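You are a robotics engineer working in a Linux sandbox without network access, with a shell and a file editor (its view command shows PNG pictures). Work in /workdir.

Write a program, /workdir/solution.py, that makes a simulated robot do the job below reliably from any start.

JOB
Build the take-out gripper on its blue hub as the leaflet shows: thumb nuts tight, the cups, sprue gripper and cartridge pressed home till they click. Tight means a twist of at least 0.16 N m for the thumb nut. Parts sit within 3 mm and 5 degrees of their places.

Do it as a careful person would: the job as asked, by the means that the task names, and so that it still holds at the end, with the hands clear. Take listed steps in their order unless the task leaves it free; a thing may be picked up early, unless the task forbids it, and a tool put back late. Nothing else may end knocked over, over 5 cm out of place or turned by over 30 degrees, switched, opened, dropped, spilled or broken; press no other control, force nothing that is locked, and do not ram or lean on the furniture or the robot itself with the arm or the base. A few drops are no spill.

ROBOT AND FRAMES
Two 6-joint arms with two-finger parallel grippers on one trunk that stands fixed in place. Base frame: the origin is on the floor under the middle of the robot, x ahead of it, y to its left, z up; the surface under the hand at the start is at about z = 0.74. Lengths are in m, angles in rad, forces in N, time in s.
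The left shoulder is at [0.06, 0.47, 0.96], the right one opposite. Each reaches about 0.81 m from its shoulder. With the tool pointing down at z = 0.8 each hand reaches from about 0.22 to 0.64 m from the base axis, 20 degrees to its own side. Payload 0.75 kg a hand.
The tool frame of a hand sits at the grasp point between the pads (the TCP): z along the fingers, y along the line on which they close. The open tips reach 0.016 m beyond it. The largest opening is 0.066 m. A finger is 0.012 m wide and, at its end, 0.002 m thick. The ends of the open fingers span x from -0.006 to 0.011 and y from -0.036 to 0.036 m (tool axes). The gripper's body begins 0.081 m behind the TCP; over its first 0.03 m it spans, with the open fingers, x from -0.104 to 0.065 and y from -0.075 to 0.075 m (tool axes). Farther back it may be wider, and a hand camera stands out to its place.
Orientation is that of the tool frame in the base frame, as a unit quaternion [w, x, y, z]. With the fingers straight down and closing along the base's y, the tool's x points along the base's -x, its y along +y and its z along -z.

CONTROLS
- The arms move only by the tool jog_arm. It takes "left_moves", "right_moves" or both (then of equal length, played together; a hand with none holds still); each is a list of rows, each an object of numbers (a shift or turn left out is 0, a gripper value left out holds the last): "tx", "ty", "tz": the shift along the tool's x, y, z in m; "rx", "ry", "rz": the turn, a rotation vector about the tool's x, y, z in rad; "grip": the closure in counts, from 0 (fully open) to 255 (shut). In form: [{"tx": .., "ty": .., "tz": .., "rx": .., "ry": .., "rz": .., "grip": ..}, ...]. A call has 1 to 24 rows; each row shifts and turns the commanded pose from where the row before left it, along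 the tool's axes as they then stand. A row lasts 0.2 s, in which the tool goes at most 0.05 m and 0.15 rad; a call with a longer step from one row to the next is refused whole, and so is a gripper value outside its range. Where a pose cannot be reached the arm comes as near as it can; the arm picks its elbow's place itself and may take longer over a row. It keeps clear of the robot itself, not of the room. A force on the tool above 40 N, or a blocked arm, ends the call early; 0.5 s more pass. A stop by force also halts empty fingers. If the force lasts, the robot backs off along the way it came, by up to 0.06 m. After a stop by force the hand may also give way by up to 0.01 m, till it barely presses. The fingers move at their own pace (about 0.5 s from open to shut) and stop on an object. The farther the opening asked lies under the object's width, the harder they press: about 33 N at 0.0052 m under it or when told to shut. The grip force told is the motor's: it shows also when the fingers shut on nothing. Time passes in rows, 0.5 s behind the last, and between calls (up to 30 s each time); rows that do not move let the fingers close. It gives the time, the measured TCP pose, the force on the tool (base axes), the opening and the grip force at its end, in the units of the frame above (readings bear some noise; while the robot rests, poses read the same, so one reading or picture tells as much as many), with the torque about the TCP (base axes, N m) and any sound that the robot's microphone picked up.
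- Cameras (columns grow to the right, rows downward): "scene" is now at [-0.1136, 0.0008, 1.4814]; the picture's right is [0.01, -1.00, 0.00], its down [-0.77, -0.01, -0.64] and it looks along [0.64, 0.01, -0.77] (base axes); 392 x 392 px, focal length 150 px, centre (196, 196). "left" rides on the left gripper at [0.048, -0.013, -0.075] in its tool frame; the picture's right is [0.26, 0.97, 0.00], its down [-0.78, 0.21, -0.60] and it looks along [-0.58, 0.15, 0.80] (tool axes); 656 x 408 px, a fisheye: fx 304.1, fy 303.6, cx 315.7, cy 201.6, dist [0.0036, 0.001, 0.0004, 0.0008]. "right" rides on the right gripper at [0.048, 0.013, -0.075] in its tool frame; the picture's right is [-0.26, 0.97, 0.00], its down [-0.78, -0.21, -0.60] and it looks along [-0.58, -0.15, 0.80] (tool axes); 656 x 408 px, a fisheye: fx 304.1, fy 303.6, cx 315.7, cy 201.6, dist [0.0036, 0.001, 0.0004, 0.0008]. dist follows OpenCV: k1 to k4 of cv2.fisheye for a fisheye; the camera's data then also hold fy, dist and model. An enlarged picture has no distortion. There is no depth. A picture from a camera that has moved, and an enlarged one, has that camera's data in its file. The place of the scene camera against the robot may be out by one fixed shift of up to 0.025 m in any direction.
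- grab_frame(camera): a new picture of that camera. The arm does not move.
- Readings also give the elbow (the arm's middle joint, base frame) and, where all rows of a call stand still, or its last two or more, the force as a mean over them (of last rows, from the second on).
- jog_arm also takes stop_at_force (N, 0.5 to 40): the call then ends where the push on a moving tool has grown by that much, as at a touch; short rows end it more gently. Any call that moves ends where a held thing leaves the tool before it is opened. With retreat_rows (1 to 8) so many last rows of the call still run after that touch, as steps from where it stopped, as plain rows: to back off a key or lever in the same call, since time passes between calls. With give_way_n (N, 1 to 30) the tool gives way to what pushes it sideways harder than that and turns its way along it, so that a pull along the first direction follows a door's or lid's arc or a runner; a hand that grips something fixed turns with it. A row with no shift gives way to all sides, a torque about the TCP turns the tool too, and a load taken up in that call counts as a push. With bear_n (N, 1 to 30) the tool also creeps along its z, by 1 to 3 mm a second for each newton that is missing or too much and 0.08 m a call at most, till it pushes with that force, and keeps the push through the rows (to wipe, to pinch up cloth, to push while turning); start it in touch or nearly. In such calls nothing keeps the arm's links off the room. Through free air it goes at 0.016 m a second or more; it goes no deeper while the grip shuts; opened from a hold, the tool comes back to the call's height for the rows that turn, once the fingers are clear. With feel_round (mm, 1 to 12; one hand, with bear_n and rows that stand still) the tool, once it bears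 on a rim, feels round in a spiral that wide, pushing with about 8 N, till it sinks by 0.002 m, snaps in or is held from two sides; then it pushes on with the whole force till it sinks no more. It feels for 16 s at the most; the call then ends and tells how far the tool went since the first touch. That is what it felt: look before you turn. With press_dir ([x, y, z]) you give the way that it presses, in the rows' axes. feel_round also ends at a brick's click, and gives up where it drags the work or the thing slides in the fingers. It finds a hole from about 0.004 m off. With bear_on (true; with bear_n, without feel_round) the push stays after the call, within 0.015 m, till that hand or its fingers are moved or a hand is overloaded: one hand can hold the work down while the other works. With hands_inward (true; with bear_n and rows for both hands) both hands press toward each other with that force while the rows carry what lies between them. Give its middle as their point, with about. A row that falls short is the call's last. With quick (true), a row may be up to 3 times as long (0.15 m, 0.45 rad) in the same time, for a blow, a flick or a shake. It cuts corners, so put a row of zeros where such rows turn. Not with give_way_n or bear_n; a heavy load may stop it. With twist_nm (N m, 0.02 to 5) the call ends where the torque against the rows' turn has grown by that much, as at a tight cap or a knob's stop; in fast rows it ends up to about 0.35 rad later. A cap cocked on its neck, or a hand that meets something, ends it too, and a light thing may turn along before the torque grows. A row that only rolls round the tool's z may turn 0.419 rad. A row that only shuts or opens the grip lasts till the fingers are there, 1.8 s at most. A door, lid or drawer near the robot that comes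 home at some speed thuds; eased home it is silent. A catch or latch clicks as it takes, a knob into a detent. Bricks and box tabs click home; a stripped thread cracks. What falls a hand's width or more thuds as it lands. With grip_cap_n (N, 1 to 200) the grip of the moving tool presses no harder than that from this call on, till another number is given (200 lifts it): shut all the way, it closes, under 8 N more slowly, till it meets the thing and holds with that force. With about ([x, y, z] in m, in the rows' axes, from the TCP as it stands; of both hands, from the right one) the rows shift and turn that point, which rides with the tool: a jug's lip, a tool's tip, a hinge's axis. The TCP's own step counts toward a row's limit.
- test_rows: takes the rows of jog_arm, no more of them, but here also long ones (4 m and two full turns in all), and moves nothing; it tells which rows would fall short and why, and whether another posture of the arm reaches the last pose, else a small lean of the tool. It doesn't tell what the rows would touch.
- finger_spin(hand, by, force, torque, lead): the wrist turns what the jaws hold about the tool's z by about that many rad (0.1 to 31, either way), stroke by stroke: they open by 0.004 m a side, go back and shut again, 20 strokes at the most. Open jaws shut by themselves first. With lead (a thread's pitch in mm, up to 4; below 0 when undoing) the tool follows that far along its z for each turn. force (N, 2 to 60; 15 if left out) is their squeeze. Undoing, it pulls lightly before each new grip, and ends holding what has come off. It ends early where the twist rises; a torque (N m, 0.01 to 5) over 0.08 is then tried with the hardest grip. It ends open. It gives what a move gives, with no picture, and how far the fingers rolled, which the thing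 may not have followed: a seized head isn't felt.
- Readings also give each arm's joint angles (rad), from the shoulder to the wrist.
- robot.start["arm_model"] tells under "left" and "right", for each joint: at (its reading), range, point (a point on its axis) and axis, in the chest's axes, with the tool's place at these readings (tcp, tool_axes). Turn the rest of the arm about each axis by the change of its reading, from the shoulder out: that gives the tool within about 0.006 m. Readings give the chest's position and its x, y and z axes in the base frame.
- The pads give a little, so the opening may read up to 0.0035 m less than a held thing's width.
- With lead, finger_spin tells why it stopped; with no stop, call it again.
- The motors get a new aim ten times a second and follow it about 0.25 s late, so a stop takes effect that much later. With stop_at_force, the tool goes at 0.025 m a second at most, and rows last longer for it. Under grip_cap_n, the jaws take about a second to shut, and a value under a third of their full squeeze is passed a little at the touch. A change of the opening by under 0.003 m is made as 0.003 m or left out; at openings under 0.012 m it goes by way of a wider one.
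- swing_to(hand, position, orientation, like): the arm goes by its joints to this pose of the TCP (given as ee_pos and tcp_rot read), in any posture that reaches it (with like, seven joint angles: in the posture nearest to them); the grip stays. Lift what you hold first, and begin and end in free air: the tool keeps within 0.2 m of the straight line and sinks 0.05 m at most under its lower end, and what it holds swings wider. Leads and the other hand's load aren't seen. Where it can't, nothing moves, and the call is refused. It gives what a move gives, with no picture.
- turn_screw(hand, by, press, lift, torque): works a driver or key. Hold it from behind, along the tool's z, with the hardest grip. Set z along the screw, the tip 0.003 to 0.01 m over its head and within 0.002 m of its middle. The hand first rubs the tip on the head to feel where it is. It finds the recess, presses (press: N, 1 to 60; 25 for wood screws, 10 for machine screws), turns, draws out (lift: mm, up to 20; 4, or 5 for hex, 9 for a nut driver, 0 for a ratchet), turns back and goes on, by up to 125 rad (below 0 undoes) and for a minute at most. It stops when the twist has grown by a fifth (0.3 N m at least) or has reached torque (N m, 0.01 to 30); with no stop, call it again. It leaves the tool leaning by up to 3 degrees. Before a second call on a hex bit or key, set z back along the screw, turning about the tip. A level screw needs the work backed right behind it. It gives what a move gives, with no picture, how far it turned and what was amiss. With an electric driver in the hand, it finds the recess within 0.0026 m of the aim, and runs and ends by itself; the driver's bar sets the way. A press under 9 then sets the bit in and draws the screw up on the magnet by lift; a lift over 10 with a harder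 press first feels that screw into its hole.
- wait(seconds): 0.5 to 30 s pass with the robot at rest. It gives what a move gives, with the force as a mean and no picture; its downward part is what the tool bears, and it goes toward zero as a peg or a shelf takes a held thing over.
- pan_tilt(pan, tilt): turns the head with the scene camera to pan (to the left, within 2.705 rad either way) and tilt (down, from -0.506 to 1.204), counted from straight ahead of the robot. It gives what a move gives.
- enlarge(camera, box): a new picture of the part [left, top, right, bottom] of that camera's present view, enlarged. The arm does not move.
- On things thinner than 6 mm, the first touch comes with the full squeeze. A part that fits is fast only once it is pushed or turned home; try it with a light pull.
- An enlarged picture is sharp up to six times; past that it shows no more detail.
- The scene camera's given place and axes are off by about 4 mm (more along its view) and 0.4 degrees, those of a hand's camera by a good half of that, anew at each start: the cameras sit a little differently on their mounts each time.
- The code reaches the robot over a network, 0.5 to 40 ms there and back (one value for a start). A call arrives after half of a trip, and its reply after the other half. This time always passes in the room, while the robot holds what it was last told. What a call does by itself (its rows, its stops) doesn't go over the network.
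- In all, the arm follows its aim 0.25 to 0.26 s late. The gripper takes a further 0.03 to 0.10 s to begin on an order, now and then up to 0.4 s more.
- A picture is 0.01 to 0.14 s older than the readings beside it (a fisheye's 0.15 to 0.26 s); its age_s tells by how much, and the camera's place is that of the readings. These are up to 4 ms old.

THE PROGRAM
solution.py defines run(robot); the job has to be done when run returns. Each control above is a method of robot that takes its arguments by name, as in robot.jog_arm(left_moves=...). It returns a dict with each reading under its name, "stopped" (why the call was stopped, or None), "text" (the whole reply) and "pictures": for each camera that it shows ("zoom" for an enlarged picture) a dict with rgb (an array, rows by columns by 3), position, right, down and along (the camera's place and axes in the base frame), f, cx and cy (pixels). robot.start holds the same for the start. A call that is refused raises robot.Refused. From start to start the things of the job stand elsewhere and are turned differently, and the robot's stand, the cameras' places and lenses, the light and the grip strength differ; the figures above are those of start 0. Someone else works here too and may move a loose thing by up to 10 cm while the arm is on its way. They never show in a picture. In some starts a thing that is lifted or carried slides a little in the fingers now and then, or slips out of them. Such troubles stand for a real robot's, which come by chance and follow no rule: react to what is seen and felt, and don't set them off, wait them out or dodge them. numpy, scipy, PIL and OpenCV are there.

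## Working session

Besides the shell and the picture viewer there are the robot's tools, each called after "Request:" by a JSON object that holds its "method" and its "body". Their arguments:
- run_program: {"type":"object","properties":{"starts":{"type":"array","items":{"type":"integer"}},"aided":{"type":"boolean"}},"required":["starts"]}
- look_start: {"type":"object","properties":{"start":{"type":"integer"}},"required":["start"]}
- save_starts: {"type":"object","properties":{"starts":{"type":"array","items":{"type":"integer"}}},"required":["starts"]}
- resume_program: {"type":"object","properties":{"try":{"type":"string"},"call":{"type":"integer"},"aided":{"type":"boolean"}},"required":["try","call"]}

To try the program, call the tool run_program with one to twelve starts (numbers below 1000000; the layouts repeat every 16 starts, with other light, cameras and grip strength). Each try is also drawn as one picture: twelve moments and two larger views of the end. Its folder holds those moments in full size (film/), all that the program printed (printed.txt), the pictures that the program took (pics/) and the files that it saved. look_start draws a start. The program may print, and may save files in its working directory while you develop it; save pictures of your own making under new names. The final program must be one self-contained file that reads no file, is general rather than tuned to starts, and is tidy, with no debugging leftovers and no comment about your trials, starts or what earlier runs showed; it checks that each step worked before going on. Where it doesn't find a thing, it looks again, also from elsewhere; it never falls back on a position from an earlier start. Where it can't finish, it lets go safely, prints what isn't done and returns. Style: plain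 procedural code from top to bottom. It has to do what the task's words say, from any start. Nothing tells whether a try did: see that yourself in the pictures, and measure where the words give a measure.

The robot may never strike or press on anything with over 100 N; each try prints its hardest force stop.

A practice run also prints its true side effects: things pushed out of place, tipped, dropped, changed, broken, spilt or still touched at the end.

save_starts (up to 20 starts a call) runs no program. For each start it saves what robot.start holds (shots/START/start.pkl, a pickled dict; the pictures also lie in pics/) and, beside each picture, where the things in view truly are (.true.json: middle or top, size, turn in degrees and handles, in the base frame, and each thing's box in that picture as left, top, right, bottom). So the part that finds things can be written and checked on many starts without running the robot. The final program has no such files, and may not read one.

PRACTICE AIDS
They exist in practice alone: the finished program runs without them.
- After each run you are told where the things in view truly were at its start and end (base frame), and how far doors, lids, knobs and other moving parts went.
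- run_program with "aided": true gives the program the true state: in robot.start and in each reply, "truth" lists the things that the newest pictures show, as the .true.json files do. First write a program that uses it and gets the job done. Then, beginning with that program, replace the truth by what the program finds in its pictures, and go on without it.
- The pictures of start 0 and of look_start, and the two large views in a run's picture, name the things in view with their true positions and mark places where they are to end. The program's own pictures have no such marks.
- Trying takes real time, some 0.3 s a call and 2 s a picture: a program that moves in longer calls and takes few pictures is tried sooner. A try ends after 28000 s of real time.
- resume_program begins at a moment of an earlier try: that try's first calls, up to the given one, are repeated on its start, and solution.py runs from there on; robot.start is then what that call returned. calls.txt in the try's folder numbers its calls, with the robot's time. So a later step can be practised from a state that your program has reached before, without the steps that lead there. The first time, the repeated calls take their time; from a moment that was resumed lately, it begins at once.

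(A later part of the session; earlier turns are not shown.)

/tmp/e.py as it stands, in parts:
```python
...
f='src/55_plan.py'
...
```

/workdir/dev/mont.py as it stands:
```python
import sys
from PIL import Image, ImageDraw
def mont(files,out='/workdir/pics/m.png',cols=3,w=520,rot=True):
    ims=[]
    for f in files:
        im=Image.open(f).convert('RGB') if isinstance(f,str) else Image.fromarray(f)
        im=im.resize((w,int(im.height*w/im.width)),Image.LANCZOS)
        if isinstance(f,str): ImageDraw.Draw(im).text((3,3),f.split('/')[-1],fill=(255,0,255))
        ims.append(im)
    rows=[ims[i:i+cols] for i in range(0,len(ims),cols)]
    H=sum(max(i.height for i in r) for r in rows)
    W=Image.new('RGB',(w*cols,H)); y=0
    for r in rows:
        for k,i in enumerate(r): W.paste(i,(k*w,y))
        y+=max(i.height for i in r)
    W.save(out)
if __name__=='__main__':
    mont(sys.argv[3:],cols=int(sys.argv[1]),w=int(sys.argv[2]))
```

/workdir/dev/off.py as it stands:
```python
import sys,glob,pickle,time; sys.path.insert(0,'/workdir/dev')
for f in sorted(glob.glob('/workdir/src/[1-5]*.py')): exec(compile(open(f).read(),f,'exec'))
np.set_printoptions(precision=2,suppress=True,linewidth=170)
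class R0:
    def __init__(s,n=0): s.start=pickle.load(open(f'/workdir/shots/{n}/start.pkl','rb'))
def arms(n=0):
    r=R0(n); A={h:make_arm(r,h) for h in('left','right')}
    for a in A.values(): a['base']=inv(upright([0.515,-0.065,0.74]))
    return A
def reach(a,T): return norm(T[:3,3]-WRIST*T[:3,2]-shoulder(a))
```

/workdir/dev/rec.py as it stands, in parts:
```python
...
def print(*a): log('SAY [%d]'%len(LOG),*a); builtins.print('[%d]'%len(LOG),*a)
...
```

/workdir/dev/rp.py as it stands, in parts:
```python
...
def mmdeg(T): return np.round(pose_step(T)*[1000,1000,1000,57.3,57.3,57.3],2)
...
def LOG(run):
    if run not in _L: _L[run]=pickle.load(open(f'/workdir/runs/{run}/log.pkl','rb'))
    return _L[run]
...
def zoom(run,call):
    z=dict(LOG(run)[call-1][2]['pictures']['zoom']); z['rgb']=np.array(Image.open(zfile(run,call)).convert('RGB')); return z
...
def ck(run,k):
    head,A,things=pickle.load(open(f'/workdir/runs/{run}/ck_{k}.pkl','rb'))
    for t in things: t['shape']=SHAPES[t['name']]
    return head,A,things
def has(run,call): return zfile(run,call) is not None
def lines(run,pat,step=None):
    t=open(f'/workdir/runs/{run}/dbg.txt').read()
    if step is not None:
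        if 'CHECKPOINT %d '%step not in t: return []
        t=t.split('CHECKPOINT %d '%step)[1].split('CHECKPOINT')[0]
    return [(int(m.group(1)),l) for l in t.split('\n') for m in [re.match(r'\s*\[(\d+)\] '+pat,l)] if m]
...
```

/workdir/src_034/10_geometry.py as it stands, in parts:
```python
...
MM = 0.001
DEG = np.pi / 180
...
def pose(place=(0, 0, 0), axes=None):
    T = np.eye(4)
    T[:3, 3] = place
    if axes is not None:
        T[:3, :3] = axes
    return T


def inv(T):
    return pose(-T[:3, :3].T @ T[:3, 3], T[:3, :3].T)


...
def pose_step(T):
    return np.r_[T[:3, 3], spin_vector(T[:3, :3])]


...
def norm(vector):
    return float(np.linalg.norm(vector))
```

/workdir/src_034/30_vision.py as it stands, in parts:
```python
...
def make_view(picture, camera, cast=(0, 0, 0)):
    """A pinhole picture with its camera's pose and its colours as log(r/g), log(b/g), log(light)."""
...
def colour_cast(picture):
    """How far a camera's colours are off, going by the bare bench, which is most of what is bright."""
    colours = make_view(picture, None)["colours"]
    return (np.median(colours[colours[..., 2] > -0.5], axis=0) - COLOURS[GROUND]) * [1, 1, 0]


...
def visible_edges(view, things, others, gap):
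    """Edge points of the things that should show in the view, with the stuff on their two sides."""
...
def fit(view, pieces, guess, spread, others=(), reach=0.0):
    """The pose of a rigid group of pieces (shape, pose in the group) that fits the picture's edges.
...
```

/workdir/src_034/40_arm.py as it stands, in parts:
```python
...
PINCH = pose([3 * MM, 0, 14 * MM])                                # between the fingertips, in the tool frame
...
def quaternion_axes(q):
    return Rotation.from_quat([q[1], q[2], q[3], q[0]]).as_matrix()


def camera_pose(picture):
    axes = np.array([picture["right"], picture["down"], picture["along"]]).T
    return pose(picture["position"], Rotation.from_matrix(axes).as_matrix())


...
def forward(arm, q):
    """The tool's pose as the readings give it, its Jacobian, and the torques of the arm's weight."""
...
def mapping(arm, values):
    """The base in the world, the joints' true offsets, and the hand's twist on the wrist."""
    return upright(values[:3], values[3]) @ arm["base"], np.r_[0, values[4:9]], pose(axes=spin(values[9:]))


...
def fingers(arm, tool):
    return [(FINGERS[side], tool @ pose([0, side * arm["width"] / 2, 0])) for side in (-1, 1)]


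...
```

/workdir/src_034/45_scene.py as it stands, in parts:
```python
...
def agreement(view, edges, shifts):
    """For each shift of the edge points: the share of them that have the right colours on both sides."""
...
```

```bash
cd /workdir && cat src/50_handling* && cat src/25_parts*
```

```text
# ---------------------------------------------------------------- things, and ways between them

OVER_ALL = 0.09          # fingertips this high pass over any loose thing
MARGIN = 0.012


def make_thing(name, T, sight=UP):
    fixed = name in ("hub", "deck")
    return {"name": name, "shape": SHAPES[name], "pose": T, "sight": sight, "entered": fixed, "fitted": fixed}


def standing(things, *but):
    return [(thing["shape"], thing["pose"]) for thing in things if not any(thing is other for other in but)]


def loose(things, name):
    return [thing for thing in things if thing["name"] == name and not thing["fitted"]]


def has_fallen(thing):
    return lean_of(thing["pose"]) > 18 * DEG


def turned(name, T):
    """The poses that are as good as T for a part of that name; a round one that lies has its y level in them."""
    if name in ROUND and abs(T[2, 2]) > 0.95:
        return [T @ upright((0, 0, 0), turn * DEG) for turn in range(0, 360, 10)]
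    first = np.arctan2(T[2, 1], T[2, 0]) if name in ROUND else 0.0
    return [T @ upright((0, 0, 0), first + turn) for turn in (0, np.pi)]


def nearest_rest(name, T):
    T = turned(name, T)[0]
    return min(RESTS[name], key=lambda rest: norm(np.abs(rest[2, :2]) - np.abs(T[2, :2])) + abs(rest[2, 2] - T[2, 2]))


def settled(name, T):
    """T, tipped about the part's middle into its nearest rest."""
    level, up = turned(name, T)[0], nearest_rest(name, T)[2, :3]
    axis = np.cross(level[:3, :3] @ np.r_[np.copysign(up[:2], level[2, :2]), up[2]], UP)
    middle = apply(T, POINTS[name]).mean(0)
    return pose(middle, spin(axis / np.sinc(np.arcsin(min(norm(axis), 1)) / np.pi))) @ pose(-middle) @ T


def bottom(shape, T):
    return corners([(shape, T)])[:, 2].min()


def top_under(point, things):
    """The height of the thing, or the table, that is next under the point."""
    start = point + UP * 0.015
    return max(start[2] - trace(start, -UP[None], standing(things))[0][0], 0.0)


def tips_of(tool):
    return (tool @ PINCH)[:3, 3]


def held_pose(arm):
    return tool_pose(arm) @ arm["held"]["grip"]


def forget(things, *gone):
    things[:] = [thing for thing in things if not any(thing is other for other in gone)]


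def room(arm, T, things, enough):
    """How far the hand and its load, at the pose T, stay from the table and the things."""
    points, held = hand_points(arm["width"]), arm["held"]
    if held is not None:
        points = np.r_[points, apply(held["grip"], POINTS[held["name"]])]
    points = apply(T, points)
    return min(points[:, 2].min(), clearance(points, standing(things, held), enough))


def lift_for(arm, T, things):
    """How much higher than T the hand passes well clear of the things; a load goes no higher than that takes."""
    lift = max(0.0, OVER_ALL - tips_of(T)[2]) if arm["held"] is None else 0.0
    while lift < 0.25 and room(arm, within_reach(arm, shifted(T, UP * lift)), things, MARGIN) < MARGIN:
        lift += 0.006
    return lift


def raised(arm, T, things):
    return within_reach(arm, shifted(T, UP * lift_for(arm, T, things)))


def way_out(arm, T, things):
    """The nearest pose, level with T, from which nothing is in the way straight up."""
    now = room(arm, T, things, MARGIN)
    shifts = [far * spin(UP * angle)[:, 0] for far in np.arange(0.006, 0.07, 0.006) for angle in np.arange(12) * 30 * DEG]
    for shift, needed in [(np.zeros(3), 1 * MM)] + [(shift, 5 * MM) for shift in shifts]:
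        upward = (shifted(T, shift + UP * rise) for rise in np.arange(0.008, 0.07, 0.008))
        outward = (shifted(T, shift * share) for share in (0.25, 0.5, 0.75, 1))
        if all(room(arm, step, things, MARGIN) > min(needed, now - MM) for step in itertools.chain(upward, outward)):
            return shifted(T, shift)
    return T


def gripping(arm):
    """Whether the jaws still bear on what they took; rubber may have folded up between them."""
    held = arm["held"]
    return held is not None and arm["squeeze"] > 5 and 0.45 * held["width"] < arm["width"] < held["width"] + 2.5 * MM


def go(arm, *stops, **options):
    """A move that nothing should stop. Where the load only stirred in the fingers, it goes on."""
    for _ in range(3):
        stopped = move(arm, *stops, **options)
        if not stopped:
            return
        if "left the tool" not in stopped or not gripping(arm):
            break
        stops = stops[int(np.argmin([norm((stop - tool_pose(arm))[:3, 3]) for stop in stops])):]
    raise Trouble("the %s hand was stopped: %s" % (arm["hand"], stopped))


def travel(arm, goal, things):
    """Go out, up, across, down and in to the goal, clear of the things."""
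    end = joints_for(arm, goal)
    if end is None:
        raise Trouble("the %s hand cannot reach where it has to go" % arm["hand"])
    leave, arrive = way_out(arm, tool_pose(arm), things), way_out(arm, goal, things)
    if norm(leave - tool_pose(arm)) + norm(arrive - goal) > 0: log("  way out", (leave - tool_pose(arm))[:3, 3] * 1000, (arrive - goal)[:3, 3] * 1000)  # DBG
    first, last = tips_of(leave), tips_of(arrive)
    count = int(max(norm(last - first) / 0.015, np.abs(end - arm["q"]).max() / 0.1)) + 2
    line = [pose(place, tool_pose(arm, q)[:3, :3]) @ inv(PINCH)
            for place, q in zip(np.linspace(first, last, count), np.linspace(arm["q"], end, count))]
    heights = [T[2, 3] + lift_for(arm, T, things) for T in line]
    heights = np.array([max(heights[max(k - 1, 0):k + 2]) for k in range(count)])
    heights = np.minimum(np.maximum.accumulate(heights), np.maximum.accumulate(heights[::-1])[::-1])
    up = [shifted(leave, UP * lift) for lift in np.arange(0, heights[0] - leave[2, 3], 0.015)]
    down = [shifted(arrive, UP * lift) for lift in np.arange(0, heights[-1] - arrive[2, 3], 0.015)][::-1]
    across = [shifted(T, UP * (height - T[2, 3])) for T, height in zip(line, heights)]
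    go(arm, *[within_reach(arm, T) for T in up + across + down], goal, speed=0.15)


def beside(arm, x, y, z):
    """The hand pointing down at a place given in the base frame, y counted toward the arm's own side."""
    return arm["base"] @ hand_pose([x, y if arm["hand"] == "left" else -y, z], 0, 0)


def park(arm, things):
    home = beside(arm, *PARKING)
    if norm(tips_of(tool_pose(arm)) - tips_of(home)) > 0.04:
        travel(arm, home, things)


def refit(view, shape, T, others, reach, rise, lean=0.0):
    """A resting thing's pose, shifted and turned to fit the view, and the share of its edges that were found.

    rise and lean tell by about how much it may be higher or lower, and tipped."""
    foot = pose(T[:3, 3])
    pieces = [(shape, inv(foot) @ T)]
    spread = [4 * MM, 4 * MM, rise, lean + 0.3 * DEG, lean + 0.3 * DEG, 4 * DEG]
    foot, share, _ = fit(view, pieces, foot, spread, others, reach)
    foot, share, _ = fit(view, pieces, foot, spread, others)
    return (foot if lean else upright(foot[:3, 3], yaw_of(foot))) @ pieces[0][1], share


def other_poses(thing, things):
    """Other ways in which the part may lie or lean, on the line of sight along which it was found."""
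    name, middle, sight = thing["name"], corners(standing([thing])).mean(0), thing["sight"]
    ground = UP * top_under(middle, [other for other in things if other is not thing])
    poses = [shifted(T, ground) for rest in RESTS[name] + LEANS[name] for T in any_way_round(name, rest, 20)]
    shifts = [middle - corners([(thing["shape"], T)]).mean(0) for T in poses]
    return [shifted(T, shift - sight * shift[2] / sight[2]) for T, shift in zip(poses, shifts)]


def rated_fit(view, thing, guess, others, *slacks):
    """The worth and the pose after a refit for each slack. A nut on its head fits as upright too, but at a wrong height."""
    T, shape = guess, thing["shape"]
    for slack in slacks:
        T, share = refit(view, shape, T, others, *slack)
        if share < 0.2:
            break
    off = abs(bottom(shape, T) - bottom(shape, guess)) if thing["name"] == "thumb nut" else 0
    return share - np.clip(0.1 * (off / MM - 2), 0, 0.3), T


def best_fit(view, thing, things, others):
    """The worth and the pose of the best fit for a resting part; if in doubt, all the ways it may lie are tried."""
    slack = (8 * MM, 2 * MM, 5 * DEG) if has_fallen(thing) else (8 * MM, 1 * MM)
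    worth, T = rated_fit(view, thing, thing["pose"], others, slack)
    guesses = other_poses(thing, things) if worth < 0.6 else []
    rivals = [rated_fit(view, thing, guess, others, (12 * MM, 2 * MM, 8 * DEG), (0, 4 * MM, 8 * DEG)) for guess in guesses]
    worth, T = max([(worth, T)] + [rival for rival in rivals if rival[0] > max(worth + 0.08, 0.55)], key=lambda found: found[0])
    if lean_of(T) > 0.5 * DEG:
        flat = rated_fit(view, thing, settled(thing["name"], T), others, (0, 2 * MM))
        worth, T = flat if flat[0] > worth - 0.06 else (worth, T)
    return worth, T


def locate(arm, thing, things):
    """Correct a resting part's pose from a picture of the hand's camera, unless something hides it."""
    view = look(arm, corners(standing([thing])))
    others = standing(things, thing) + fingers(arm, tool_pose(arm))
    if not in_sight(view, thing["shape"], thing["pose"], others):
        return
    worth, T = best_fit(view, thing, things, others)
    debug(view, [(thing["shape"], T)], others, "locate %s %.2f %s lean %.0f" % (thing["name"], worth, mmdeg(inv(thing["pose"]) @ T), lean_of(T) / DEG))  # DBG
    if worth < 0.5:
        forget(things, thing)
        raise Trouble("the %s is not where it was" % thing["name"])
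    thing["pose"] = T


def held_shape(arm):
    """The held thing's shape, about the fingertips; a cup that has folded up is as narrow as the jaws."""
    held = arm["held"]
    place = inv(PINCH) @ held["grip"]
    if held["name"] != "suction cup" or arm["width"] > held["width"] - 6 * MM:
        return held["shape"], place
    across = np.eye(3) - np.outer(place[1, :3], place[1, :3]) * (1 - (arm["width"] + 2.3 * MM) / held["width"])
    return [solid(piece["stuff"], piece["corners"] @ across / MM) for piece in held["shape"]], place


def measure_grip(arm, things):
    """Correct the held thing's pose in the hand, if the camera makes it out."""
    held, tool = arm["held"], tool_pose(arm)
    others = standing(things, held) + fingers(arm, tool)
    view = look(arm, corners([(held["shape"], held_pose(arm))]), 15)
    pinch, pieces = tool @ PINCH, [held_shape(arm)]
    spread = np.array([2 * MM, 0.7 * MM, 2 * MM, 1.5 * DEG, 4 * DEG, 1.5 * DEG])
    T, share, _ = fit(view, pieces, pinch, spread, others, 5 * MM)
    T, share, _ = fit(view, pieces, T, spread, others)
    log("     free", "%.2f" % share, mmdeg(inv(pinch) @ T))  # DBG
    if held["name"] in ("thumb nut", "suction cup") and norm(pose_step(inv(pinch) @ T)[3:]) < 3 * DEG:
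        spread[3:] *= 0.001                                       # so slight a turn of so small a thing can't be told
        T, share, _ = fit(view, pieces, pose(T[:3, 3], pinch[:3, :3]), spread, others)
    debug(view, [(pieces[0][0], T @ pieces[0][1])], others, "grip %s %.2f %s" % (held["name"], share, mmdeg(inv(pinch) @ T)))  # DBG
    if share > 0.5:
        held["grip"] = inv(tool) @ T @ pieces[0][1]

def hub_shape():
    """Origin on the table under the square socket, x along the beam toward the round socket."""
    plate = [(i * (59.75 - a), j * (59.75 - b), z) for i in (-1, 1) for j in (-1, 1)
             for a, b, z in ((1, 1, 9.9), (0, 1, 8.9), (1, 0, 8.9), (0, 1, 0.8), (1, 0, 0.8))]
    shape = [solid(SLATE, plate)] + lathe(VAGUE, [(20, 10), (20, 32), (31, 32), (31, 44)], sharp=False)
    shape += box(BLUE, (-62, 112), (-30, 30), (44.3, 66)) + box(VAGUE, (83, 99), (-53, -30), (47, 63), False)
    shape += box(NAVY, (-6.2, 6.2), (-10.2, 10.2), (65, 66.02)) + lathe(NAVY, [(5.85, 65), (5.85, 66.02)], 90.9)
    for x in (-42, 42):
        shape += lathe(ALU, [(2.93, 66), (2.93, 96.7), (2.1, 97.7)], x)
        for side in (-1, 1):
            shape += box(BLUE, (x + side * 10.9, x + side * 14.3), (-30, 30), (66, 70.3))
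    return shape


def rail_shape():
    """Origin under the middle hole, y along the rail."""
    shape = box(ALU, (-9.95, 9.95), (-62.3, 62.3), (0, 20)) + box(BLACK, (-9.97, 9.97), (-60.9, 60.9), (7.4, 12.6))
    for side in (-1, 1):
        y = side * STEM / MM
        shape += box(BLACK, (-9.97, 9.97), (side * 62.3, side * 64.95), (0, 20.02))
        shape += lathe(BRASS, [(7, 20), (7, 24.6)], 0, y, False) + lathe(VAGUE, [(5.6, 24.6), (5.6, 50.3)], 0, y, False)
        shape += lathe(BRASS, [(7.48, 50.3), (7.48, 56.5), (2.6, 56.5), (2.6, 59.6), (3.8, 59.6), (2.9, 63.3)], 0, y)
    return shape


def sprue_gripper_shape():
    """Origin where the body meets its tenon, y along the body's long side."""
    shape = box(GREEN, (-9.35, 9.35), (-15.77, 15.77), (0, 34.2)) + box(VAGUE, (-6, 6), (-10, 10), (-11, 0), False)
    for side in (-1, 1):
        shape += box(BLACK, (-3.53, 3.53), (side * 5.06, side * 9.9), (34.2, 56.4))
    return shape


def finger_shape(side):
    """In the tool frame, with the jaws shut."""
    tip = [(x, side * y, 16.1) for x in (8.1, -1.95) for y in (0, 1.7)]
    tip += [(x, side * y, -37) for x in (18.74, -20.74) for y in (5.16, 24.9)]
    profile = ((18, -36), (25, -43), (27.5, -52), (23, -63), (20, -80), (-25, -80), (-27, -55), (-21.5, -36))
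    root = [(x, side * y, z) for x, z in profile for y in (5, 26)]
    return [solid(BLACK, tip), solid(VAGUE, root, False)]


STEM = 43.7 * MM
HUB = hub_shape()
RAIL = rail_shape()
NUT = (lathe(BLACK, [(6.7, 0), (6.7, 5.8), (11.78, 5.8), (11.78, 14.2), (11, 15)])
       + lathe(SOOT, [(3.2, 14), (3.2, 15.02)]) + lathe(SOOT, [(3.2, -0.02), (3.2, 1)]))
CUP = lathe(RED, [(7.95, 0), (7.95, 11), (12.2, 13.7), (12.97, 15.4), (12.2, 17.3), (10, 19), (15.05, 26.3), (15.05, 27)])
SPRUE_GRIPPER = sprue_gripper_shape()
CARTRIDGE = lathe(YELLOW, [(5.97, -11.1), (5.97, 0), (9, 0), (9, 12), (7.97, 12), (7.97, 35.9), (6.6, 38)])
PEG_BOARD = box(WOOD, (-60, 60), (-60, 60), (0, 10))
PARTS_BLOCK = box(WOOD, (-20, 20), (-60, 60), (0, 18))
LEAFLET = [solid(PAPER, [(x, y, z) for y in (-210, 210) for x, z in ((0, 0), (96, 265), (193, 0))])]
DECK = box(VAGUE, (-100, 170), (-550, 550), (740, 900))           # the robot's own, in the base frame
FINGERS = {side: finger_shape(side) for side in (-1, 1)}
PALM = (box(VAGUE, (-27, 27), (-75, 75), (-111, -80)) + box(VAGUE, (0, 65), (-30, 30), (-111, -78))
        + box(VAGUE, (-104, 0), (-30, 30), (-160, -81)) + box(VAGUE, (-35, 35), (-40, 40), (-230, -111)))
FINGER_POINTS = {side: cloud(FINGERS[side], 4 * MM) for side in (-1, 1)}
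PALM_POINTS = cloud(PALM, 12 * MM)
PARTS = {"cup rail": RAIL, "thumb nut": NUT, "suction cup": CUP, "sprue gripper": SPRUE_GRIPPER, "vacuum cartridge": CARTRIDGE}
SHAPES = {"hub": HUB, "deck": DECK, "peg board": PEG_BOARD, "parts block": PARTS_BLOCK, "leaflet": LEAFLET, **PARTS}
POINTS = {name: cloud(shape, 5 * MM) for name, shape in PARTS.items()}
ROUND = ("thumb nut", "suction cup", "vacuum cartridge")


def resting(name, turn):
    """The pose of a part on the table, tipped by a rotation vector in degrees."""
    T = pose(axes=spin(np.array(turn) * DEG))
    return shifted(T, -UP * apply(T, POINTS[name])[:, 2].min())


# How the parts may come to rest: upright, on the side, and otherwise.
RESTS = {name: [resting(name, turn) for turn in [(0, 0, 0)] + turns] for name, turns in {
    "cup rail": [(0, 90, 0)], "thumb nut": [(0, 90, 0), (0, 49, 0), (0, 180, 0)], "suction cup": [(0, 76, 0), (0, 180, 0)],
    "sprue gripper": [(0, 90, 0), (90, 0, 0)], "vacuum cartridge": [(0, 92, 0)]}.items()}

# How they may lean on something.
LEANS = {name: [resting(name, turn) for turn in turns] for name, turns in {
    "cup rail": [(0, 65, 0), (0, 28, 0), (25, 0, 0)], "thumb nut": [(0, 25, 0)], "suction cup": [(0, 35, 0)],
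    "sprue gripper": [(0, 45, 0), (45, 0, 0)], "vacuum cartridge": [(0, 45, 0)]}.items()}
```

```bash
cd /workdir && cat > dev/t70.py <<'EOF'
exec(open('/workdir/dev/rp.py').read())
import sys,time
part=int(sys.argv[1])
runs=[os.path.basename(d) for d in sorted(glob.glob('/workdir/runs/03[134]_start*'))][part::2]
def one(view,arm,tool,shift):
    spread=[2.5*MM]*3+[0.15*DEG]*3
    g=tool@pose(np.array(shift)*MM)
    seen,share,_=fit(view,fingers(arm,np.eye(4)),g,spread,reach=7*MM)
    seen,share,_=fit(view,fingers(arm,np.eye(4)),seen,spread)
    return share,seen
for run in runs:
    for call,l in lines(run,'fingers'):
        if not has(run,call): continue
        L=LOG(run); z=zoom(run,call)
        hand=L[call-1][1]['camera']
        view=make_view(z,camera_pose(z),colour_cast(z))
        r=[e[2] for e in L[:call] if hand+'_ee_pos' in e[2]][-1]
        tool=pose(r[hand+'_ee_pos'],quaternion_axes(r[hand+'_tcp_rot']))
        arm={'width':r[hand+'_gripper_width']}
        t=time.time()
        res=[one(view,arm,tool,s) for s in [(0,0,0),(2,0,-4),(-2,0,4),(-2,0,-4),(2,0,4)]]
        best=max(res,key=lambda p:p[0])
        lk=[agreement(view,visible_edges(view,fingers(arm,s),[],3),np.zeros((1,3)))[0] for _,s in res]
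        print(run,call,hand,l.split()[2],'|',' '.join('%.2f/%.2f(%.1f)'%(s,k,norm((T-best[1])[:3,3])*1000) for (s,T),k in zip(res,lk)),mmdeg(inv(tool)@best[1]),'%.1fs'%(time.time()-t),flush=True)
EOF
(python3 dev/t70.py 0 > /tmp/t70_0.txt 2>&1 &) ; python3 dev/t70.py 1 > /tmp/t70_1.txt 2>&1; sleep 5; cat /tmp/t70_0.txt /tmp/t70_1.txt | sort | cut -c1-200
```

```text
031_start46 24 left 0.93 | 0.93/0.91(0.0) 0.93/0.91(0.0) 0.92/0.91(0.0) 0.93/0.91(0.0) 0.93/0.91(0.0) [ 1.44  1.43 -0.57  0.04  0.1   0.09] 0.3s
031_start46 49 right 1.00 | 1.00/1.00(0.0) 1.00/1.00(0.0) 1.00/1.00(0.0) 1.00/1.00(0.0) 1.00/1.00(0.0) [ 3.33  2.85 -3.5   0.05  0.12 -0.04] 0.3s
031_start47 28 left 0.97 | 0.97/0.92(0.0) 0.97/0.92(0.0) 0.97/0.92(0.0) 0.97/0.92(0.0) 0.97/0.92(0.0) [ 2.05 -1.73 -2.42  0.27  0.13  0.1 ] 0.3s
031_start47 53 right 0.97 | 0.97/1.00(0.0) 0.97/1.00(0.0) 0.97/1.00(0.0) 0.97/1.00(0.0) 0.97/1.00(0.0) [-1.75 -0.72  2.08  0.17 -0.1  -0.03] 0.3s
031_start48 28 left 0.99 | 0.99/1.00(0.0) 0.99/1.00(0.0) 0.99/1.00(0.0) 0.99/1.00(0.0) 0.99/1.00(0.0) [ 2.66  2.33 -0.77 -0.09 -0.06  0.14] 0.3s
031_start48 53 right 1.00 | 1.00/1.00(0.0) 1.00/1.00(0.0) 1.00/1.00(0.0) 1.00/1.00(0.0) 1.00/1.00(0.0) [ 0.43 -0.22 -1.96  0.04  0.04 -0.07] 0.3s
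031_start49 28 left 1.00 | 1.00/1.00(0.0) 1.00/1.00(0.0) 1.00/1.00(0.0) 1.00/1.00(0.0) 1.00/1.00(0.0) [ 2.37  0.82 -1.85  0.03  0.14  0.21] 0.3s
031_start49 53 right 0.95 | 0.95/0.98(0.0) 0.95/0.98(0.0) 0.95/0.98(0.0) 0.95/0.98(0.0) 0.95/0.98(0.0) [-1.66  1.14  3.83 -0.13  0.13 -0.21] 0.3s
031_start50 24 left 0.98 | 0.98/0.96(0.0) 0.98/0.96(0.0) 0.98/0.96(0.0) 0.98/0.96(0.0) 0.98/0.96(0.0) [ 2.   -0.36 -2.42  0.09 -0.01  0.14] 0.3s
031_start50 49 right 1.00 | 1.00/1.00(0.0) 1.00/1.00(0.0) 1.00/1.00(0.0) 1.00/1.00(0.0) 1.00/1.00(0.0) [ 1.04 -1.36 -3.46  0.04  0.07 -0.06] 0.3s
031_start51 28 left 1.00 | 1.00/1.00(0.0) 1.00/1.00(0.0) 1.00/1.00(0.0) 1.00/1.00(0.0) 1.00/1.00(0.0) [ 0.73  1.63  0.07  0.07 -0.05  0.02] 0.3s
031_start51 53 right 0.98 | 0.98/1.00(0.0) 0.98/1.00(0.0) 0.98/1.00(0.0) 0.98/1.00(0.0) 0.98/1.00(0.0) [-4.95  0.24  5.33  0.01  0.07 -0.33] 0.3s
031_start52 24 left 0.98 | 0.98/0.97(0.0) 0.98/0.97(0.0) 0.98/0.97(0.0) 0.98/0.97(0.0) 0.98/0.97(0.0) [-0.57 -2.52 -3.24  0.23  0.2   0.03] 0.3s
031_start52 49 right 1.00 | 1.00/1.00(0.0) 1.00/1.00(0.0) 1.00/1.00(0.0) 1.00/1.00(0.0) 1.00/1.00(0.0) [ 2.55 -0.66 -3.31 -0.12  0.07 -0.24] 0.3s
031_start53 24 left 0.99 | 0.99/0.99(0.0) 0.99/0.99(0.0) 0.99/0.99(0.0) 0.99/0.99(0.0) 0.99/0.99(0.0) [-0.17 -1.64  2.26  0.02 -0.06  0.29] 0.3s
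031_start53 49 right 0.90 | 0.90/1.00(0.0) 0.90/1.00(0.0) 0.55/0.55(6.4) 0.90/1.00(0.0) 0.90/1.00(0.0) [ 1.15  0.93  2.27 -0.26 -0.29  0.05] 0.3s
031_start54 28 left 0.97 | 0.97/0.94(0.0) 0.97/0.94(0.0) 0.97/0.94(0.0) 0.97/0.94(0.0) 0.97/0.94(0.0) [-1.89 -1.5   3.05  0.37  0.32 -0.01] 0.3s
031_start54 53 right 0.90 | 0.90/1.00(0.0) 0.90/1.00(0.0) 0.90/1.00(0.0) 0.90/1.00(0.0) 0.91/1.00(0.0) [ 0.72  3.23  0.28 -0.05 -0.06 -0.1 ] 0.3s
031_start55 28 left 1.00 | 1.00/0.99(0.0) 1.00/0.99(0.0) 1.00/0.99(0.0) 1.00/0.99(0.0) 1.00/0.99(0.0) [-0.1   0.35 -0.21  0.07  0.12 -0.04] 0.3s
031_start55 53 right 1.00 | 1.00/1.00(0.0) 1.00/1.00(0.0) 1.00/1.00(0.0) 1.00/1.00(0.0) 1.00/1.00(0.0) [ 2.55  1.23 -2.66 -0.09 -0.05 -0.14] 0.3s
031_start58 28 left 0.99 | 0.99/1.00(0.0) 0.99/1.00(0.0) 0.99/1.00(0.0) 0.99/1.00(0.0) 0.99/1.00(0.0) [-0.4   1.9   0.92 -0.08  0.05  0.39] 0.3s
031_start58 53 right 0.93 | 0.93/0.99(0.0) 0.93/0.99(0.0) 0.93/0.99(0.0) 0.93/0.99(0.0) 0.93/0.99(0.0) [ 1.88  0.03 -1.61  0.1  -0.23  0.2 ] 0.3s
031_start59 24 left 1.00 | 1.00/1.00(0.0) 1.00/1.00(0.0) 1.00/1.00(0.0) 1.00/1.00(0.0) 1.00/1.00(0.0) [ 2.86 -1.27 -4.8   0.08  0.09  0.33] 0.3s
031_start59 49 right 0.54 | 0.54/0.53(8.9) 0.90/0.95(0.0) 0.90/0.95(0.0) 0.90/0.95(0.0) 0.54/0.52(10.4) [ 4.38 -0.32 -2.48 -0.14  0.01  0.  ] 0.3s
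031_start59 53 right 0.85 | 0.85/0.88(0.0) 0.85/0.88(0.0) 0.85/0.88(0.0) 0.85/0.88(0.0) 0.85/0.88(0.0) [ 4.49 -0.66 -2.29 -0.11  0.04  0.06] 0.3s
033_start60 28 left 0.98 | 0.98/0.96(0.0) 0.98/0.96(0.0) 0.98/0.96(0.0) 0.98/0.96(0.0) 0.98/0.96(0.0) [ 0.67  0.28 -0.57  0.08 -0.01  0.51] 0.3s
033_start60 53 right 1.00 | 1.00/1.00(0.0) 1.00/1.00(0.0) 1.00/1.00(0.0) 1.00/1.00(0.0) 1.00/1.00(0.0) [ 1.18  0.1  -1.08 -0.09 -0.01 -0.38] 0.3s
033_start61 24 left 0.99 | 0.99/0.98(0.0) 0.99/0.98(0.0) 0.38/0.39(10.3) 0.99/0.98(0.0) 0.99/0.98(0.0) [ 1.63 -1.39 -4.17 -0.1  -0.09  0.18] 0.3s
033_start61 49 right 0.92 | 0.92/1.00(0.0) 0.92/1.00(0.0) 0.92/1.00(0.0) 0.92/1.00(0.0) 0.92/1.00(0.0) [-0.8   1.81  0.84 -0.43 -0.15  0.01] 0.3s
033_start62 24 left 0.94 | 0.94/0.97(0.0) 0.94/0.97(0.0) 0.94/0.97(0.0) 0.94/0.97(0.0) 0.94/0.97(0.0) [ 1.08  1.69  0.83  0.11  0.34 -0.04] 0.3s
033_start62 49 right 0.94 | 0.94/1.00(0.0) 0.94/1.00(0.0) 0.94/1.00(0.0) 0.94/1.00(0.0) 0.94/1.00(0.0) [-1.6  -1.    5.3  -0.05  0.28 -0.03] 0.3s
033_start63 28 left 0.97 | 0.97/0.93(0.0) 0.97/0.93(0.0) 0.97/0.93(0.0) 0.97/0.93(0.0) 0.97/0.93(0.0) [ 0.76 -1.03 -0.96 -0.01 -0.17  0.09] 0.3s
033_start63 53 right 0.96 | 0.96/1.00(0.0) 0.96/1.00(0.0) 0.96/1.00(0.0) 0.96/1.00(0.0) 0.96/1.00(0.0) [-2.01 -0.52  1.62  0.11 -0.04 -0.24] 0.3s
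033_start64 24 left 0.99 | 0.99/0.97(0.0) 0.99/0.97(0.0) 0.99/0.97(0.0) 0.99/0.97(0.0) 0.99/0.97(0.0) [-1.98 -0.94  0.51  0.23  0.06  0.11] 0.3s
033_start64 49 right 1.00 | 1.00/1.00(0.0) 1.00/1.00(0.0) 1.00/1.00(0.0) 1.00/1.00(0.0) 1.00/1.00(0.0) [ 0.22 -1.13  3.16  0.07 -0.22 -0.01] 0.3s
033_start65 24 left 1.00 | 1.00/1.00(0.0) 1.00/1.00(0.0) 1.00/1.00(0.0) 1.00/1.00(0.0) 1.00/1.00(0.0) [ 2.52 -0.3  -2.4  -0.17  0.21 -0.04] 0.3s
033_start65 49 right 0.95 | 0.95/0.98(0.0) 0.95/0.98(0.0) 0.95/0.98(0.0) 0.95/0.98(0.0) 0.95/0.98(0.0) [-0.35 -0.39  1.24 -0.21  0.02 -0.16] 0.3s
033_start66 24 left 0.96 | 0.96/0.94(0.0) 0.96/0.94(0.0) 0.96/0.94(0.0) 0.96/0.94(0.0) 0.96/0.94(0.0) [-0.74  0.29 -1.42  0.07  0.15  0.03] 0.3s
033_start66 49 right 1.00 | 1.00/1.00(0.0) 1.00/1.00(0.0) 1.00/1.00(0.0) 1.00/1.00(0.0) 1.00/1.00(0.0) [ 0.3  -2.13 -2.73 -0.04  0.07 -0.08] 0.3s
033_start67 24 left 0.99 | 0.99/0.99(0.0) 0.99/0.99(0.0) 0.99/0.99(0.0) 0.99/0.99(0.0) 0.99/0.99(0.0) [ 1.75  0.63 -0.71  0.27 -0.02  0.26] 0.3s
033_start67 49 right 0.98 | 0.98/1.00(0.0) 0.98/1.00(0.0) 0.98/1.00(0.0) 0.98/1.00(0.0) 0.98/1.00(0.0) [ 0.35 -1.31  2.59 -0.08  0.05  0.03] 0.3s
033_start68 24 left 0.99 | 0.99/0.99(0.0) 0.99/0.99(0.0) 0.99/0.99(0.0) 0.99/0.99(0.0) 0.99/0.99(0.0) [ 4.02 -0.08 -5.05  0.18  0.01  0.02] 0.3s
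033_start68 49 right 0.99 | 0.99/1.00(0.0) 0.99/1.00(0.0) 0.99/1.00(0.0) 0.99/1.00(0.0) 0.99/1.00(0.0) [-1.41  0.88 -1.69 -0.06  0.04  0.12] 0.3s
033_start69 24 left 1.00 | 1.00/1.00(0.0) 1.00/1.00(0.0) 1.00/1.00(0.0) 1.00/1.00(0.0) 1.00/1.00(0.0) [ 1.87 -1.89  0.56  0.22  0.09  0.41] 0.3s
033_start69 49 right 0.89 | 0.89/0.98(0.0) 0.89/0.98(0.0) 0.89/0.98(0.0) 0.89/0.98(0.0) 0.89/0.98(0.0) [ 0.91 -0.05 -0.23 -0.1   0.17 -0.13] 0.3s
033_start70 28 left 1.00 | 1.00/1.00(0.0) 1.00/1.00(0.0) 1.00/1.00(0.0) 1.00/1.00(0.0) 1.00/1.00(0.0) [-2.22  2.4   4.62  0.21  0.03  0.26] 0.3s
033_start70 53 right 0.93 | 0.93/0.95(0.0) 0.48/0.50(7.7) 0.93/0.95(0.0) 0.93/0.95(0.0) 0.93/0.95(0.0) [-3.89 -0.09 -0.64  0.01  0.01 -0.24] 0.3s
033_start71 24 left 0.99 | 0.99/0.99(0.0) 0.99/0.99(0.0) 0.99/0.99(0.0) 0.99/0.99(0.0) 0.99/0.99(0.0) [ 2.71  1.94 -3.55  0.09  0.22 -0.1 ] 0.3s
033_start71 49 right 0.96 | 0.96/1.00(0.0) 0.96/1.00(0.0) 0.96/1.00(0.0) 0.96/1.00(0.0) 0.96/1.00(0.0) [ 2.09 -2.74 -1.2   0.11  0.11 -0.18] 0.3s
034_start72 28 left 1.00 | 0.99/0.96(0.0) 0.99/0.96(0.0) 0.99/0.96(0.0) 0.99/0.96(0.0) 0.99/0.96(0.0) [-1.54 -0.62  0.36  0.2  -0.01  0.18] 0.3s
034_start72 53 right 0.99 | 0.99/1.00(0.0) 0.99/1.00(0.0) 0.99/1.00(0.0) 0.99/1.00(0.0) 0.99/1.00(0.0) [ 0.3   1.15 -0.96  0.13  0.21 -0.26] 0.3s
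034_start73 24 left 1.00 | 1.00/1.00(0.0) 1.00/1.00(0.0) 1.00/1.00(0.0) 1.00/1.00(0.0) 1.00/1.00(0.0) [ 0.32 -0.78 -2.49  0.19  0.42  0.29] 0.3s
034_start73 49 right 0.98 | 0.98/1.00(0.0) 0.66/0.48(9.4) 0.98/1.00(0.0) 0.98/1.00(0.0) 0.98/1.00(0.0) [ 1.14 -2.93  3.43  0.02  0.12 -0.1 ] 0.3s
034_start74 24 left 1.00 | 1.00/1.00(0.0) 1.00/1.00(0.0) 1.00/1.00(0.0) 1.00/1.00(0.0) 1.00/1.00(0.0) [ 2.5  -0.3   1.1  -0.06 -0.07  0.11] 0.3s
034_start74 49 right 0.57 | 0.57/0.56(6.1) 0.94/0.97(0.0) 0.94/0.97(0.0) 0.94/0.97(0.0) 0.52/0.53(11.3) [ 1.98 -0.07 -3.85  0.08 -0.1   0.04] 0.3s
034_start74 53 right 0.97 | 0.98/0.95(0.0) 0.98/0.95(0.0) 0.97/0.95(0.0) 0.97/0.95(0.0) 0.97/0.95(0.0) [ 1.85 -0.11 -3.81  0.15 -0.08 -0.04] 0.3s
034_start75 24 left 1.00 | 1.00/1.00(0.0) 1.00/1.00(0.0) 1.00/1.00(0.0) 1.00/1.00(0.0) 1.00/1.00(0.0) [ 0.42 -0.32  5.52  0.11 -0.09  0.16] 0.3s
034_start75 49 right 0.83 | 0.82/0.63(8.0) 0.99/0.99(0.0) 0.99/0.99(0.0) 0.82/0.63(8.0) 0.82/0.63(8.0) [-3.98 -1.94  4.98 -0.17  0.01 -0.39] 0.3s
034_start76 28 left 0.97 | 0.97/0.97(0.0) 0.97/0.97(0.0) 0.97/0.97(0.0) 0.97/0.97(0.0) 0.97/0.97(0.0) [ 3.56  0.35 -3.52  0.18 -0.01  0.22] 0.3s
034_start76 53 right 1.00 | 1.00/1.00(0.0) 1.00/1.00(0.0) 1.00/1.00(0.0) 1.00/1.00(0.0) 1.00/1.00(0.0) [-1.46 -2.62  1.07  0.02 -0.14 -0.24] 0.3s
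034_start77 28 left 0.97 | 0.97/0.95(0.0) 0.97/0.95(0.0) 0.97/0.95(0.0) 0.97/0.95(0.0) 0.97/0.95(0.0) [-2.    1.16  0.74  0.05  0.09  0.19] 0.3s
034_start77 53 right 0.92 | 0.92/1.00(0.0) 0.92/1.00(0.0) 0.92/1.00(0.0) 0.92/1.00(0.0) 0.92/1.00(0.0) [ 2.    1.11 -1.5  -0.19 -0.01 -0.33] 0.3s
034_start78 28 left 0.99 | 0.99/0.95(0.0) 0.99/0.95(0.0) 0.99/0.95(0.1) 0.99/0.95(0.0) 0.99/0.95(0.1) [ 3.54 -0.43 -2.48 -0.07 -0.13  0.24] 0.3s
034_start78 53 right 0.91 | 0.91/0.98(0.0) 0.91/0.98(0.0) 0.91/0.98(0.0) 0.91/0.98(0.0) 0.91/0.98(0.0) [-0.01 -2.64  1.65 -0.01  0.1   0.03] 0.3s
034_start79 28 left 0.97 | 0.97/0.94(0.0) 0.97/0.94(0.0) 0.97/0.93(0.0) 0.97/0.93(0.0) 0.97/0.94(0.0) [ 0.82 -1.69 -2.74  0.13 -0.2   0.1 ] 0.3s
034_start79 53 right 1.00 | 1.00/1.00(0.0) 1.00/1.00(0.0) 1.00/1.00(0.0) 1.00/1.00(0.0) 1.00/1.00(0.0) [-2.8  -1.46  2.36 -0.22 -0.39  0.09] 0.3s
034_start80 24 left 0.97 | 0.97/0.97(0.0) 0.97/0.97(0.0) 0.97/0.97(0.0) 0.97/0.97(0.0) 0.97/0.97(0.0) [-1.97 -1.69  0.5   0.15 -0.08  0.16] 0.3s
034_start80 49 right 1.00 | 1.00/1.00(0.0) 1.00/1.00(0.0) 1.00/1.00(0.0) 1.00/1.00(0.0) 1.00/1.00(0.0) [-1.47 -1.55  0.61 -0.27 -0.06 -0.2 ] 0.3s
034_start81 24 left 1.00 | 1.00/0.99(0.0) 1.00/0.99(0.0) 1.00/0.99(0.0) 1.00/0.99(0.0) 1.00/0.99(0.0) [-0.45  0.46  1.41  0.2  -0.21  0.31] 0.3s
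034_start81 49 right 0.95 | 0.95/0.97(0.0) 0.95/0.97(0.0) 0.95/0.97(0.0) 0.95/0.97(0.0) 0.95/0.97(0.0) [ 0.87 -0.99  0.79 -0.02  0.26 -0.06] 0.3s
034_start82 28 left 0.97 | 0.97/0.96(0.0) 0.97/0.96(0.0) 0.97/0.96(0.0) 0.97/0.96(0.0) 0.97/0.96(0.0) [ 2.41 -0.16 -1.28  0.04  0.08  0.07] 0.3s
034_start82 53 right 1.00 | 1.00/1.00(0.0) 1.00/1.00(0.0) 1.00/1.00(0.0) 1.00/1.00(0.0) 1.00/1.00(0.0) [ 1.27 -0.28 -2.36  0.27 -0.13  0.14] 0.3s
034_start83 24 left 0.96 | 0.96/0.96(0.0) 0.96/0.96(0.0) 0.96/0.96(0.0) 0.96/0.96(0.0) 0.96/0.96(0.0) [-2.34  0.01 -1.7   0.36  0.01  0.13] 0.3s
034_start83 49 right 0.98 | 0.98/1.00(0.0) 0.60/0.48(9.1) 0.98/1.00(0.0) 0.98/1.00(0.0) 0.98/1.00(0.0) [ 0.9  -3.23  2.09  0.03  0.17 -0.35] 0.3s
```

```bash
cd /workdir && cat > dev/t71.py <<'EOF'
exec(open('/workdir/dev/rp.py').read())
for run in [os.path.basename(d) for d in sorted(glob.glob('/workdir/runs/03[134]_start*'))]:
    try: head,A,things=ck(run,0)
    except Exception as e: print(run,e); continue
    out=[]
    for h,arm in A.items():
        base,offsets,twist=mapping(arm,arm['map'])
        E=np.array([pose_step(inv(T@PINCH)@base@forward(arm,q+offsets)[0]@twist@PINCH) for q,T,s in arm['sightings']])
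        C=[norm(s@pose_step(inv(T)@base@forward(arm,q+offsets)[0]@twist)) for q,T,s in arm['sightings']]
        out.append('%s n%d max %.2fmm %.2fdeg chi %.1f'%(h,len(E),np.linalg.norm(E[:,:3],axis=1).max()*1000,np.linalg.norm(E[:,3:],axis=1).max()/DEG,max(C)))
    sh=[float(l.split()[2]) for c,l in lines(run,'hub ')]
    print(run,' | '.join(out),'min share %.2f'%min(sh))
EOF
python3 dev/t71.py
```

```text
031_start46 left n4 max 0.86mm 0.19deg chi 1.8 | right n8 max 0.63mm 0.12deg chi 1.7 min share 0.85
031_start47 left n4 max 1.17mm 0.24deg chi 2.5 | right n8 max 0.61mm 0.15deg chi 1.3 min share 0.86
031_start48 left n4 max 0.40mm 0.08deg chi 0.9 | right n8 max 0.63mm 0.12deg chi 1.5 min share 0.85
031_start49 left n4 max 0.38mm 0.13deg chi 0.9 | right n8 max 0.50mm 0.08deg chi 1.4 min share 0.84
031_start50 left n4 max 0.74mm 0.16deg chi 1.7 | right n8 max 0.52mm 0.25deg chi 1.9 min share 0.86
031_start51 left n4 max 0.35mm 0.13deg chi 1.0 | right n8 max 0.46mm 0.17deg chi 1.4 min share 0.85
031_start52 left n4 max 0.46mm 0.14deg chi 1.2 | right n8 max 0.82mm 0.28deg chi 2.5 min share 0.86
031_start53 left n4 max 0.41mm 0.09deg chi 1.0 | right n8 max 0.57mm 0.19deg chi 1.6 min share 0.88
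031_start54 left n4 max 0.21mm 0.05deg chi 0.6 | right n8 max 0.48mm 0.13deg chi 1.3 min share 0.88
031_start55 left n4 max 0.63mm 0.13deg chi 1.4 | right n8 max 0.55mm 0.09deg chi 1.3 min share 0.86
031_start58 left n4 max 0.75mm 0.17deg chi 1.7 | right n8 max 0.71mm 0.27deg chi 2.1 min share 0.88
031_start59 left n4 max 1.09mm 0.28deg chi 2.3 | right n8 max 0.36mm 0.12deg chi 1.1 min share 0.87
033_start60 left n4 max 0.60mm 0.15deg chi 1.5 | right n8 max 0.40mm 0.16deg chi 1.4 min share 0.89
033_start61 left n4 max 0.65mm 0.19deg chi 1.6 | right n8 max 0.49mm 0.29deg chi 2.2 min share 0.88
033_start62 left n4 max 0.88mm 0.22deg chi 2.1 | right n8 max 0.73mm 0.25deg chi 2.2 min share 0.85
033_start63 left n4 max 0.94mm 0.20deg chi 2.0 | right n8 max 0.35mm 0.17deg chi 1.3 min share 0.85
033_start64 left n4 max 0.39mm 0.08deg chi 1.0 | right n8 max 0.67mm 0.22deg chi 1.7 min share 0.87
033_start65 left n4 max 0.36mm 0.10deg chi 0.8 | right n8 max 0.56mm 0.23deg chi 1.9 min share 0.87
033_start66 left n4 max 0.66mm 0.10deg chi 1.5 | right n8 max 0.44mm 0.25deg chi 1.9 min share 0.87
033_start67 left n4 max 0.47mm 0.12deg chi 0.9 | right n8 max 0.55mm 0.09deg chi 1.4 min share 0.86
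033_start68 left n4 max 0.55mm 0.15deg chi 1.2 | right n8 max 0.69mm 0.23deg chi 1.8 min share 0.86
033_start69 left n4 max 0.31mm 0.10deg chi 0.8 | right n8 max 0.25mm 0.10deg chi 0.9 min share 0.85
033_start70 left n4 max 0.27mm 0.07deg chi 0.7 | right n8 max 0.29mm 0.08deg chi 0.9 min share 0.84
033_start71 left n4 max 0.58mm 0.11deg chi 1.2 | right n8 max 0.46mm 0.11deg chi 1.2 min share 0.85
034_start72 left n4 max 0.59mm 0.14deg chi 1.6 | right n8 max 0.63mm 0.16deg chi 1.7 min share 0.87
034_start73 left n4 max 0.45mm 0.12deg chi 1.1 | right n8 max 0.61mm 0.11deg chi 1.6 min share 0.90
034_start74 left n4 max 0.68mm 0.13deg chi 1.4 | right n8 max 0.82mm 0.17deg chi 2.0 min share 0.86
034_start75 left n4 max 0.64mm 0.18deg chi 1.4 | right n8 max 3.66mm 0.49deg chi 8.9 min share 0.86
034_start76 left n4 max 0.45mm 0.15deg chi 1.4 | right n8 max 0.50mm 0.08deg chi 1.1 min share 0.85
034_start77 left n4 max 0.56mm 0.14deg chi 1.3 | right n8 max 0.34mm 0.17deg chi 1.4 min share 0.85
034_start78 left n4 max 0.73mm 0.16deg chi 1.7 | right n8 max 0.43mm 0.11deg chi 1.3 min share 0.83
034_start79 left n4 max 0.92mm 0.24deg chi 2.2 | right n8 max 0.42mm 0.06deg chi 1.1 min share 0.85
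034_start80 left n4 max 0.31mm 0.08deg chi 0.8 | right n8 max 0.44mm 0.24deg chi 1.9 min share 0.89
034_start81 left n4 max 0.63mm 0.15deg chi 1.3 | right n8 max 0.59mm 0.20deg chi 1.8 min share 0.87
034_start82 left n4 max 0.55mm 0.15deg chi 1.3 | right n8 max 0.57mm 0.17deg chi 1.5 min share 0.91
034_start83 left n4 max 0.39mm 0.07deg chi 0.8 | right n8 max 0.33mm 0.14deg chi 1.1 min share 0.86
```

```bash
cd /workdir && for s in 72 73 74 76 77 78 79 80 81 82 83; do echo "== $s: $(grep -c tried runs/034_start$s/dbg.txt) tries; $(grep -c '  stroke ' runs/034_start$s/dbg.txt) strokes; $(grep CHECKPOINT runs/034_start$s/dbg.txt | awk '{printf "%s ", $3}') $(grep '^END' runs/034_start$s/dbg.txt)"; grep SAY runs/034_start$s/dbg.txt; grep "tried" runs/034_start$s/dbg.txt | awk '{k=$2" "$3; n++; if ($NF=="True") {printf "%s:%d ", $3, n; n=0}} END {print ""}'; done
```

```text
== 72: 10 tries; 95 strokes; 89 186 283 765 1054 1119 1188 1250 1312 1373  END 1437 real 1476 cpu 135
SAY [1437] The take-out gripper is built.
rail:1 rail:1 nut:1 nut:1 cup:1 cup:1 cup:1 cup:1 gripper:1 cartridge:1 
== 73: 12 tries; 93 strokes; 85 178 283 780 1059 1116 1176 1232 1292 1361  END 1424 real 1445 cpu 129
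SAY [1424] The take-out gripper is built.
rail:1 rail:1 nut:2 nut:1 cup:1 cup:1 cup:1 cup:1 gripper:2 cartridge:1 
== 74: 10 tries; 68 strokes; 89 178 275 599 891 960 1017 1075 1132 1191  END 1253 real 1360 cpu 135
SAY [1253] The take-out gripper is built.
rail:1 rail:1 nut:1 nut:1 cup:1 cup:1 cup:1 cup:1 gripper:1 cartridge:1 
== 76: 10 tries; 74 strokes; 89 184 289 655 942 1002 1063 1125 1188 1249  END 1314 real 1369 cpu 133
SAY [1314] The take-out gripper is built.
rail:1 rail:1 nut:1 nut:1 cup:1 cup:1 cup:1 cup:1 gripper:1 cartridge:1 
== 77: 10 tries; 67 strokes; 89 184 285 611 921 979 1042 1101 1161 1222  END 1287 real 1339 cpu 130
SAY [634] Trying again: the thumb nut is not where it was.
SAY [1287] The take-out gripper is built.
rail:1 rail:1 nut:1 nut:1 cup:1 cup:1 cup:1 cup:1 gripper:1 cartridge:1 
== 78: 10 tries; 68 strokes; 89 188 287 655 947 1009 1069 1133 1198 1261  END 1323 real 1385 cpu 139
SAY [323] Trying again: the right hand was stopped: stopped in row 8 (right hand): the held thing left the tool; the commanded pose is now the measured one.
SAY [1323] The take-out gripper is built.
rail:1 rail:1 nut:1 nut:1 cup:1 cup:1 cup:1 cup:1 gripper:1 cartridge:1 
== 79: 10 tries; 67 strokes; 89 140 276 588 886 947 1011 1072 1132 1190  END 1255 real 1274 cpu 116
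SAY [214] Trying again: the right hand was stopped: stopped in row 3 (right hand): the held thing left the tool; the commanded pose is now the measured one.
SAY [622] Trying again: the left hand was stopped: stopped in row 13 (left hand): the held thing left the tool; the commanded pose is now the measured one.
SAY [1255] The take-out gripper is built.
rail:1 rail:1 nut:1 nut:1 cup:1 cup:1 cup:1 cup:1 gripper:1 cartridge:1 
== 80: 10 tries; 61 strokes; 85 180 282 608 884 943 1003 1061 1121 1177  END 1239 real 1389 cpu 167
SAY [1239] The take-out gripper is built.
rail:1 rail:1 nut:1 nut:1 cup:1 cup:1 cup:1 cup:1 gripper:1 cartridge:1 
== 81: 10 tries; 70 strokes; 85 134 227 616 904 962 1019 1080 1140 1195  END 1256 real 1293 cpu 124
SAY [1256] The take-out gripper is built.
rail:1 rail:1 nut:1 nut:1 cup:1 cup:1 cup:1 cup:1 gripper:1 cartridge:1 
== 82: 12 tries; 85 strokes; 89 190 293 721 1042 1102 1162 1223 1284 1349  END 1416 real 1412 cpu 132
SAY [787] Trying again: the thumb nut is not where it was.
SAY [1416] The take-out gripper is built.
rail:1 rail:1 nut:1 nut:2 cup:1 cup:1 cup:1 cup:1 gripper:2 cartridge:1 
== 83: 12 tries; 70 strokes; 85 174 279 684 962 1031 1092 1153 1213 1282  END 1347 real 1491 cpu 168
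SAY [300] Trying again: the thumb nut is not where it was.
SAY [1347] The take-out gripper is built.
rail:1 rail:1 nut:1 nut:1 cup:2 cup:1 cup:1 cup:1 gripper:2 cartridge:1 
```

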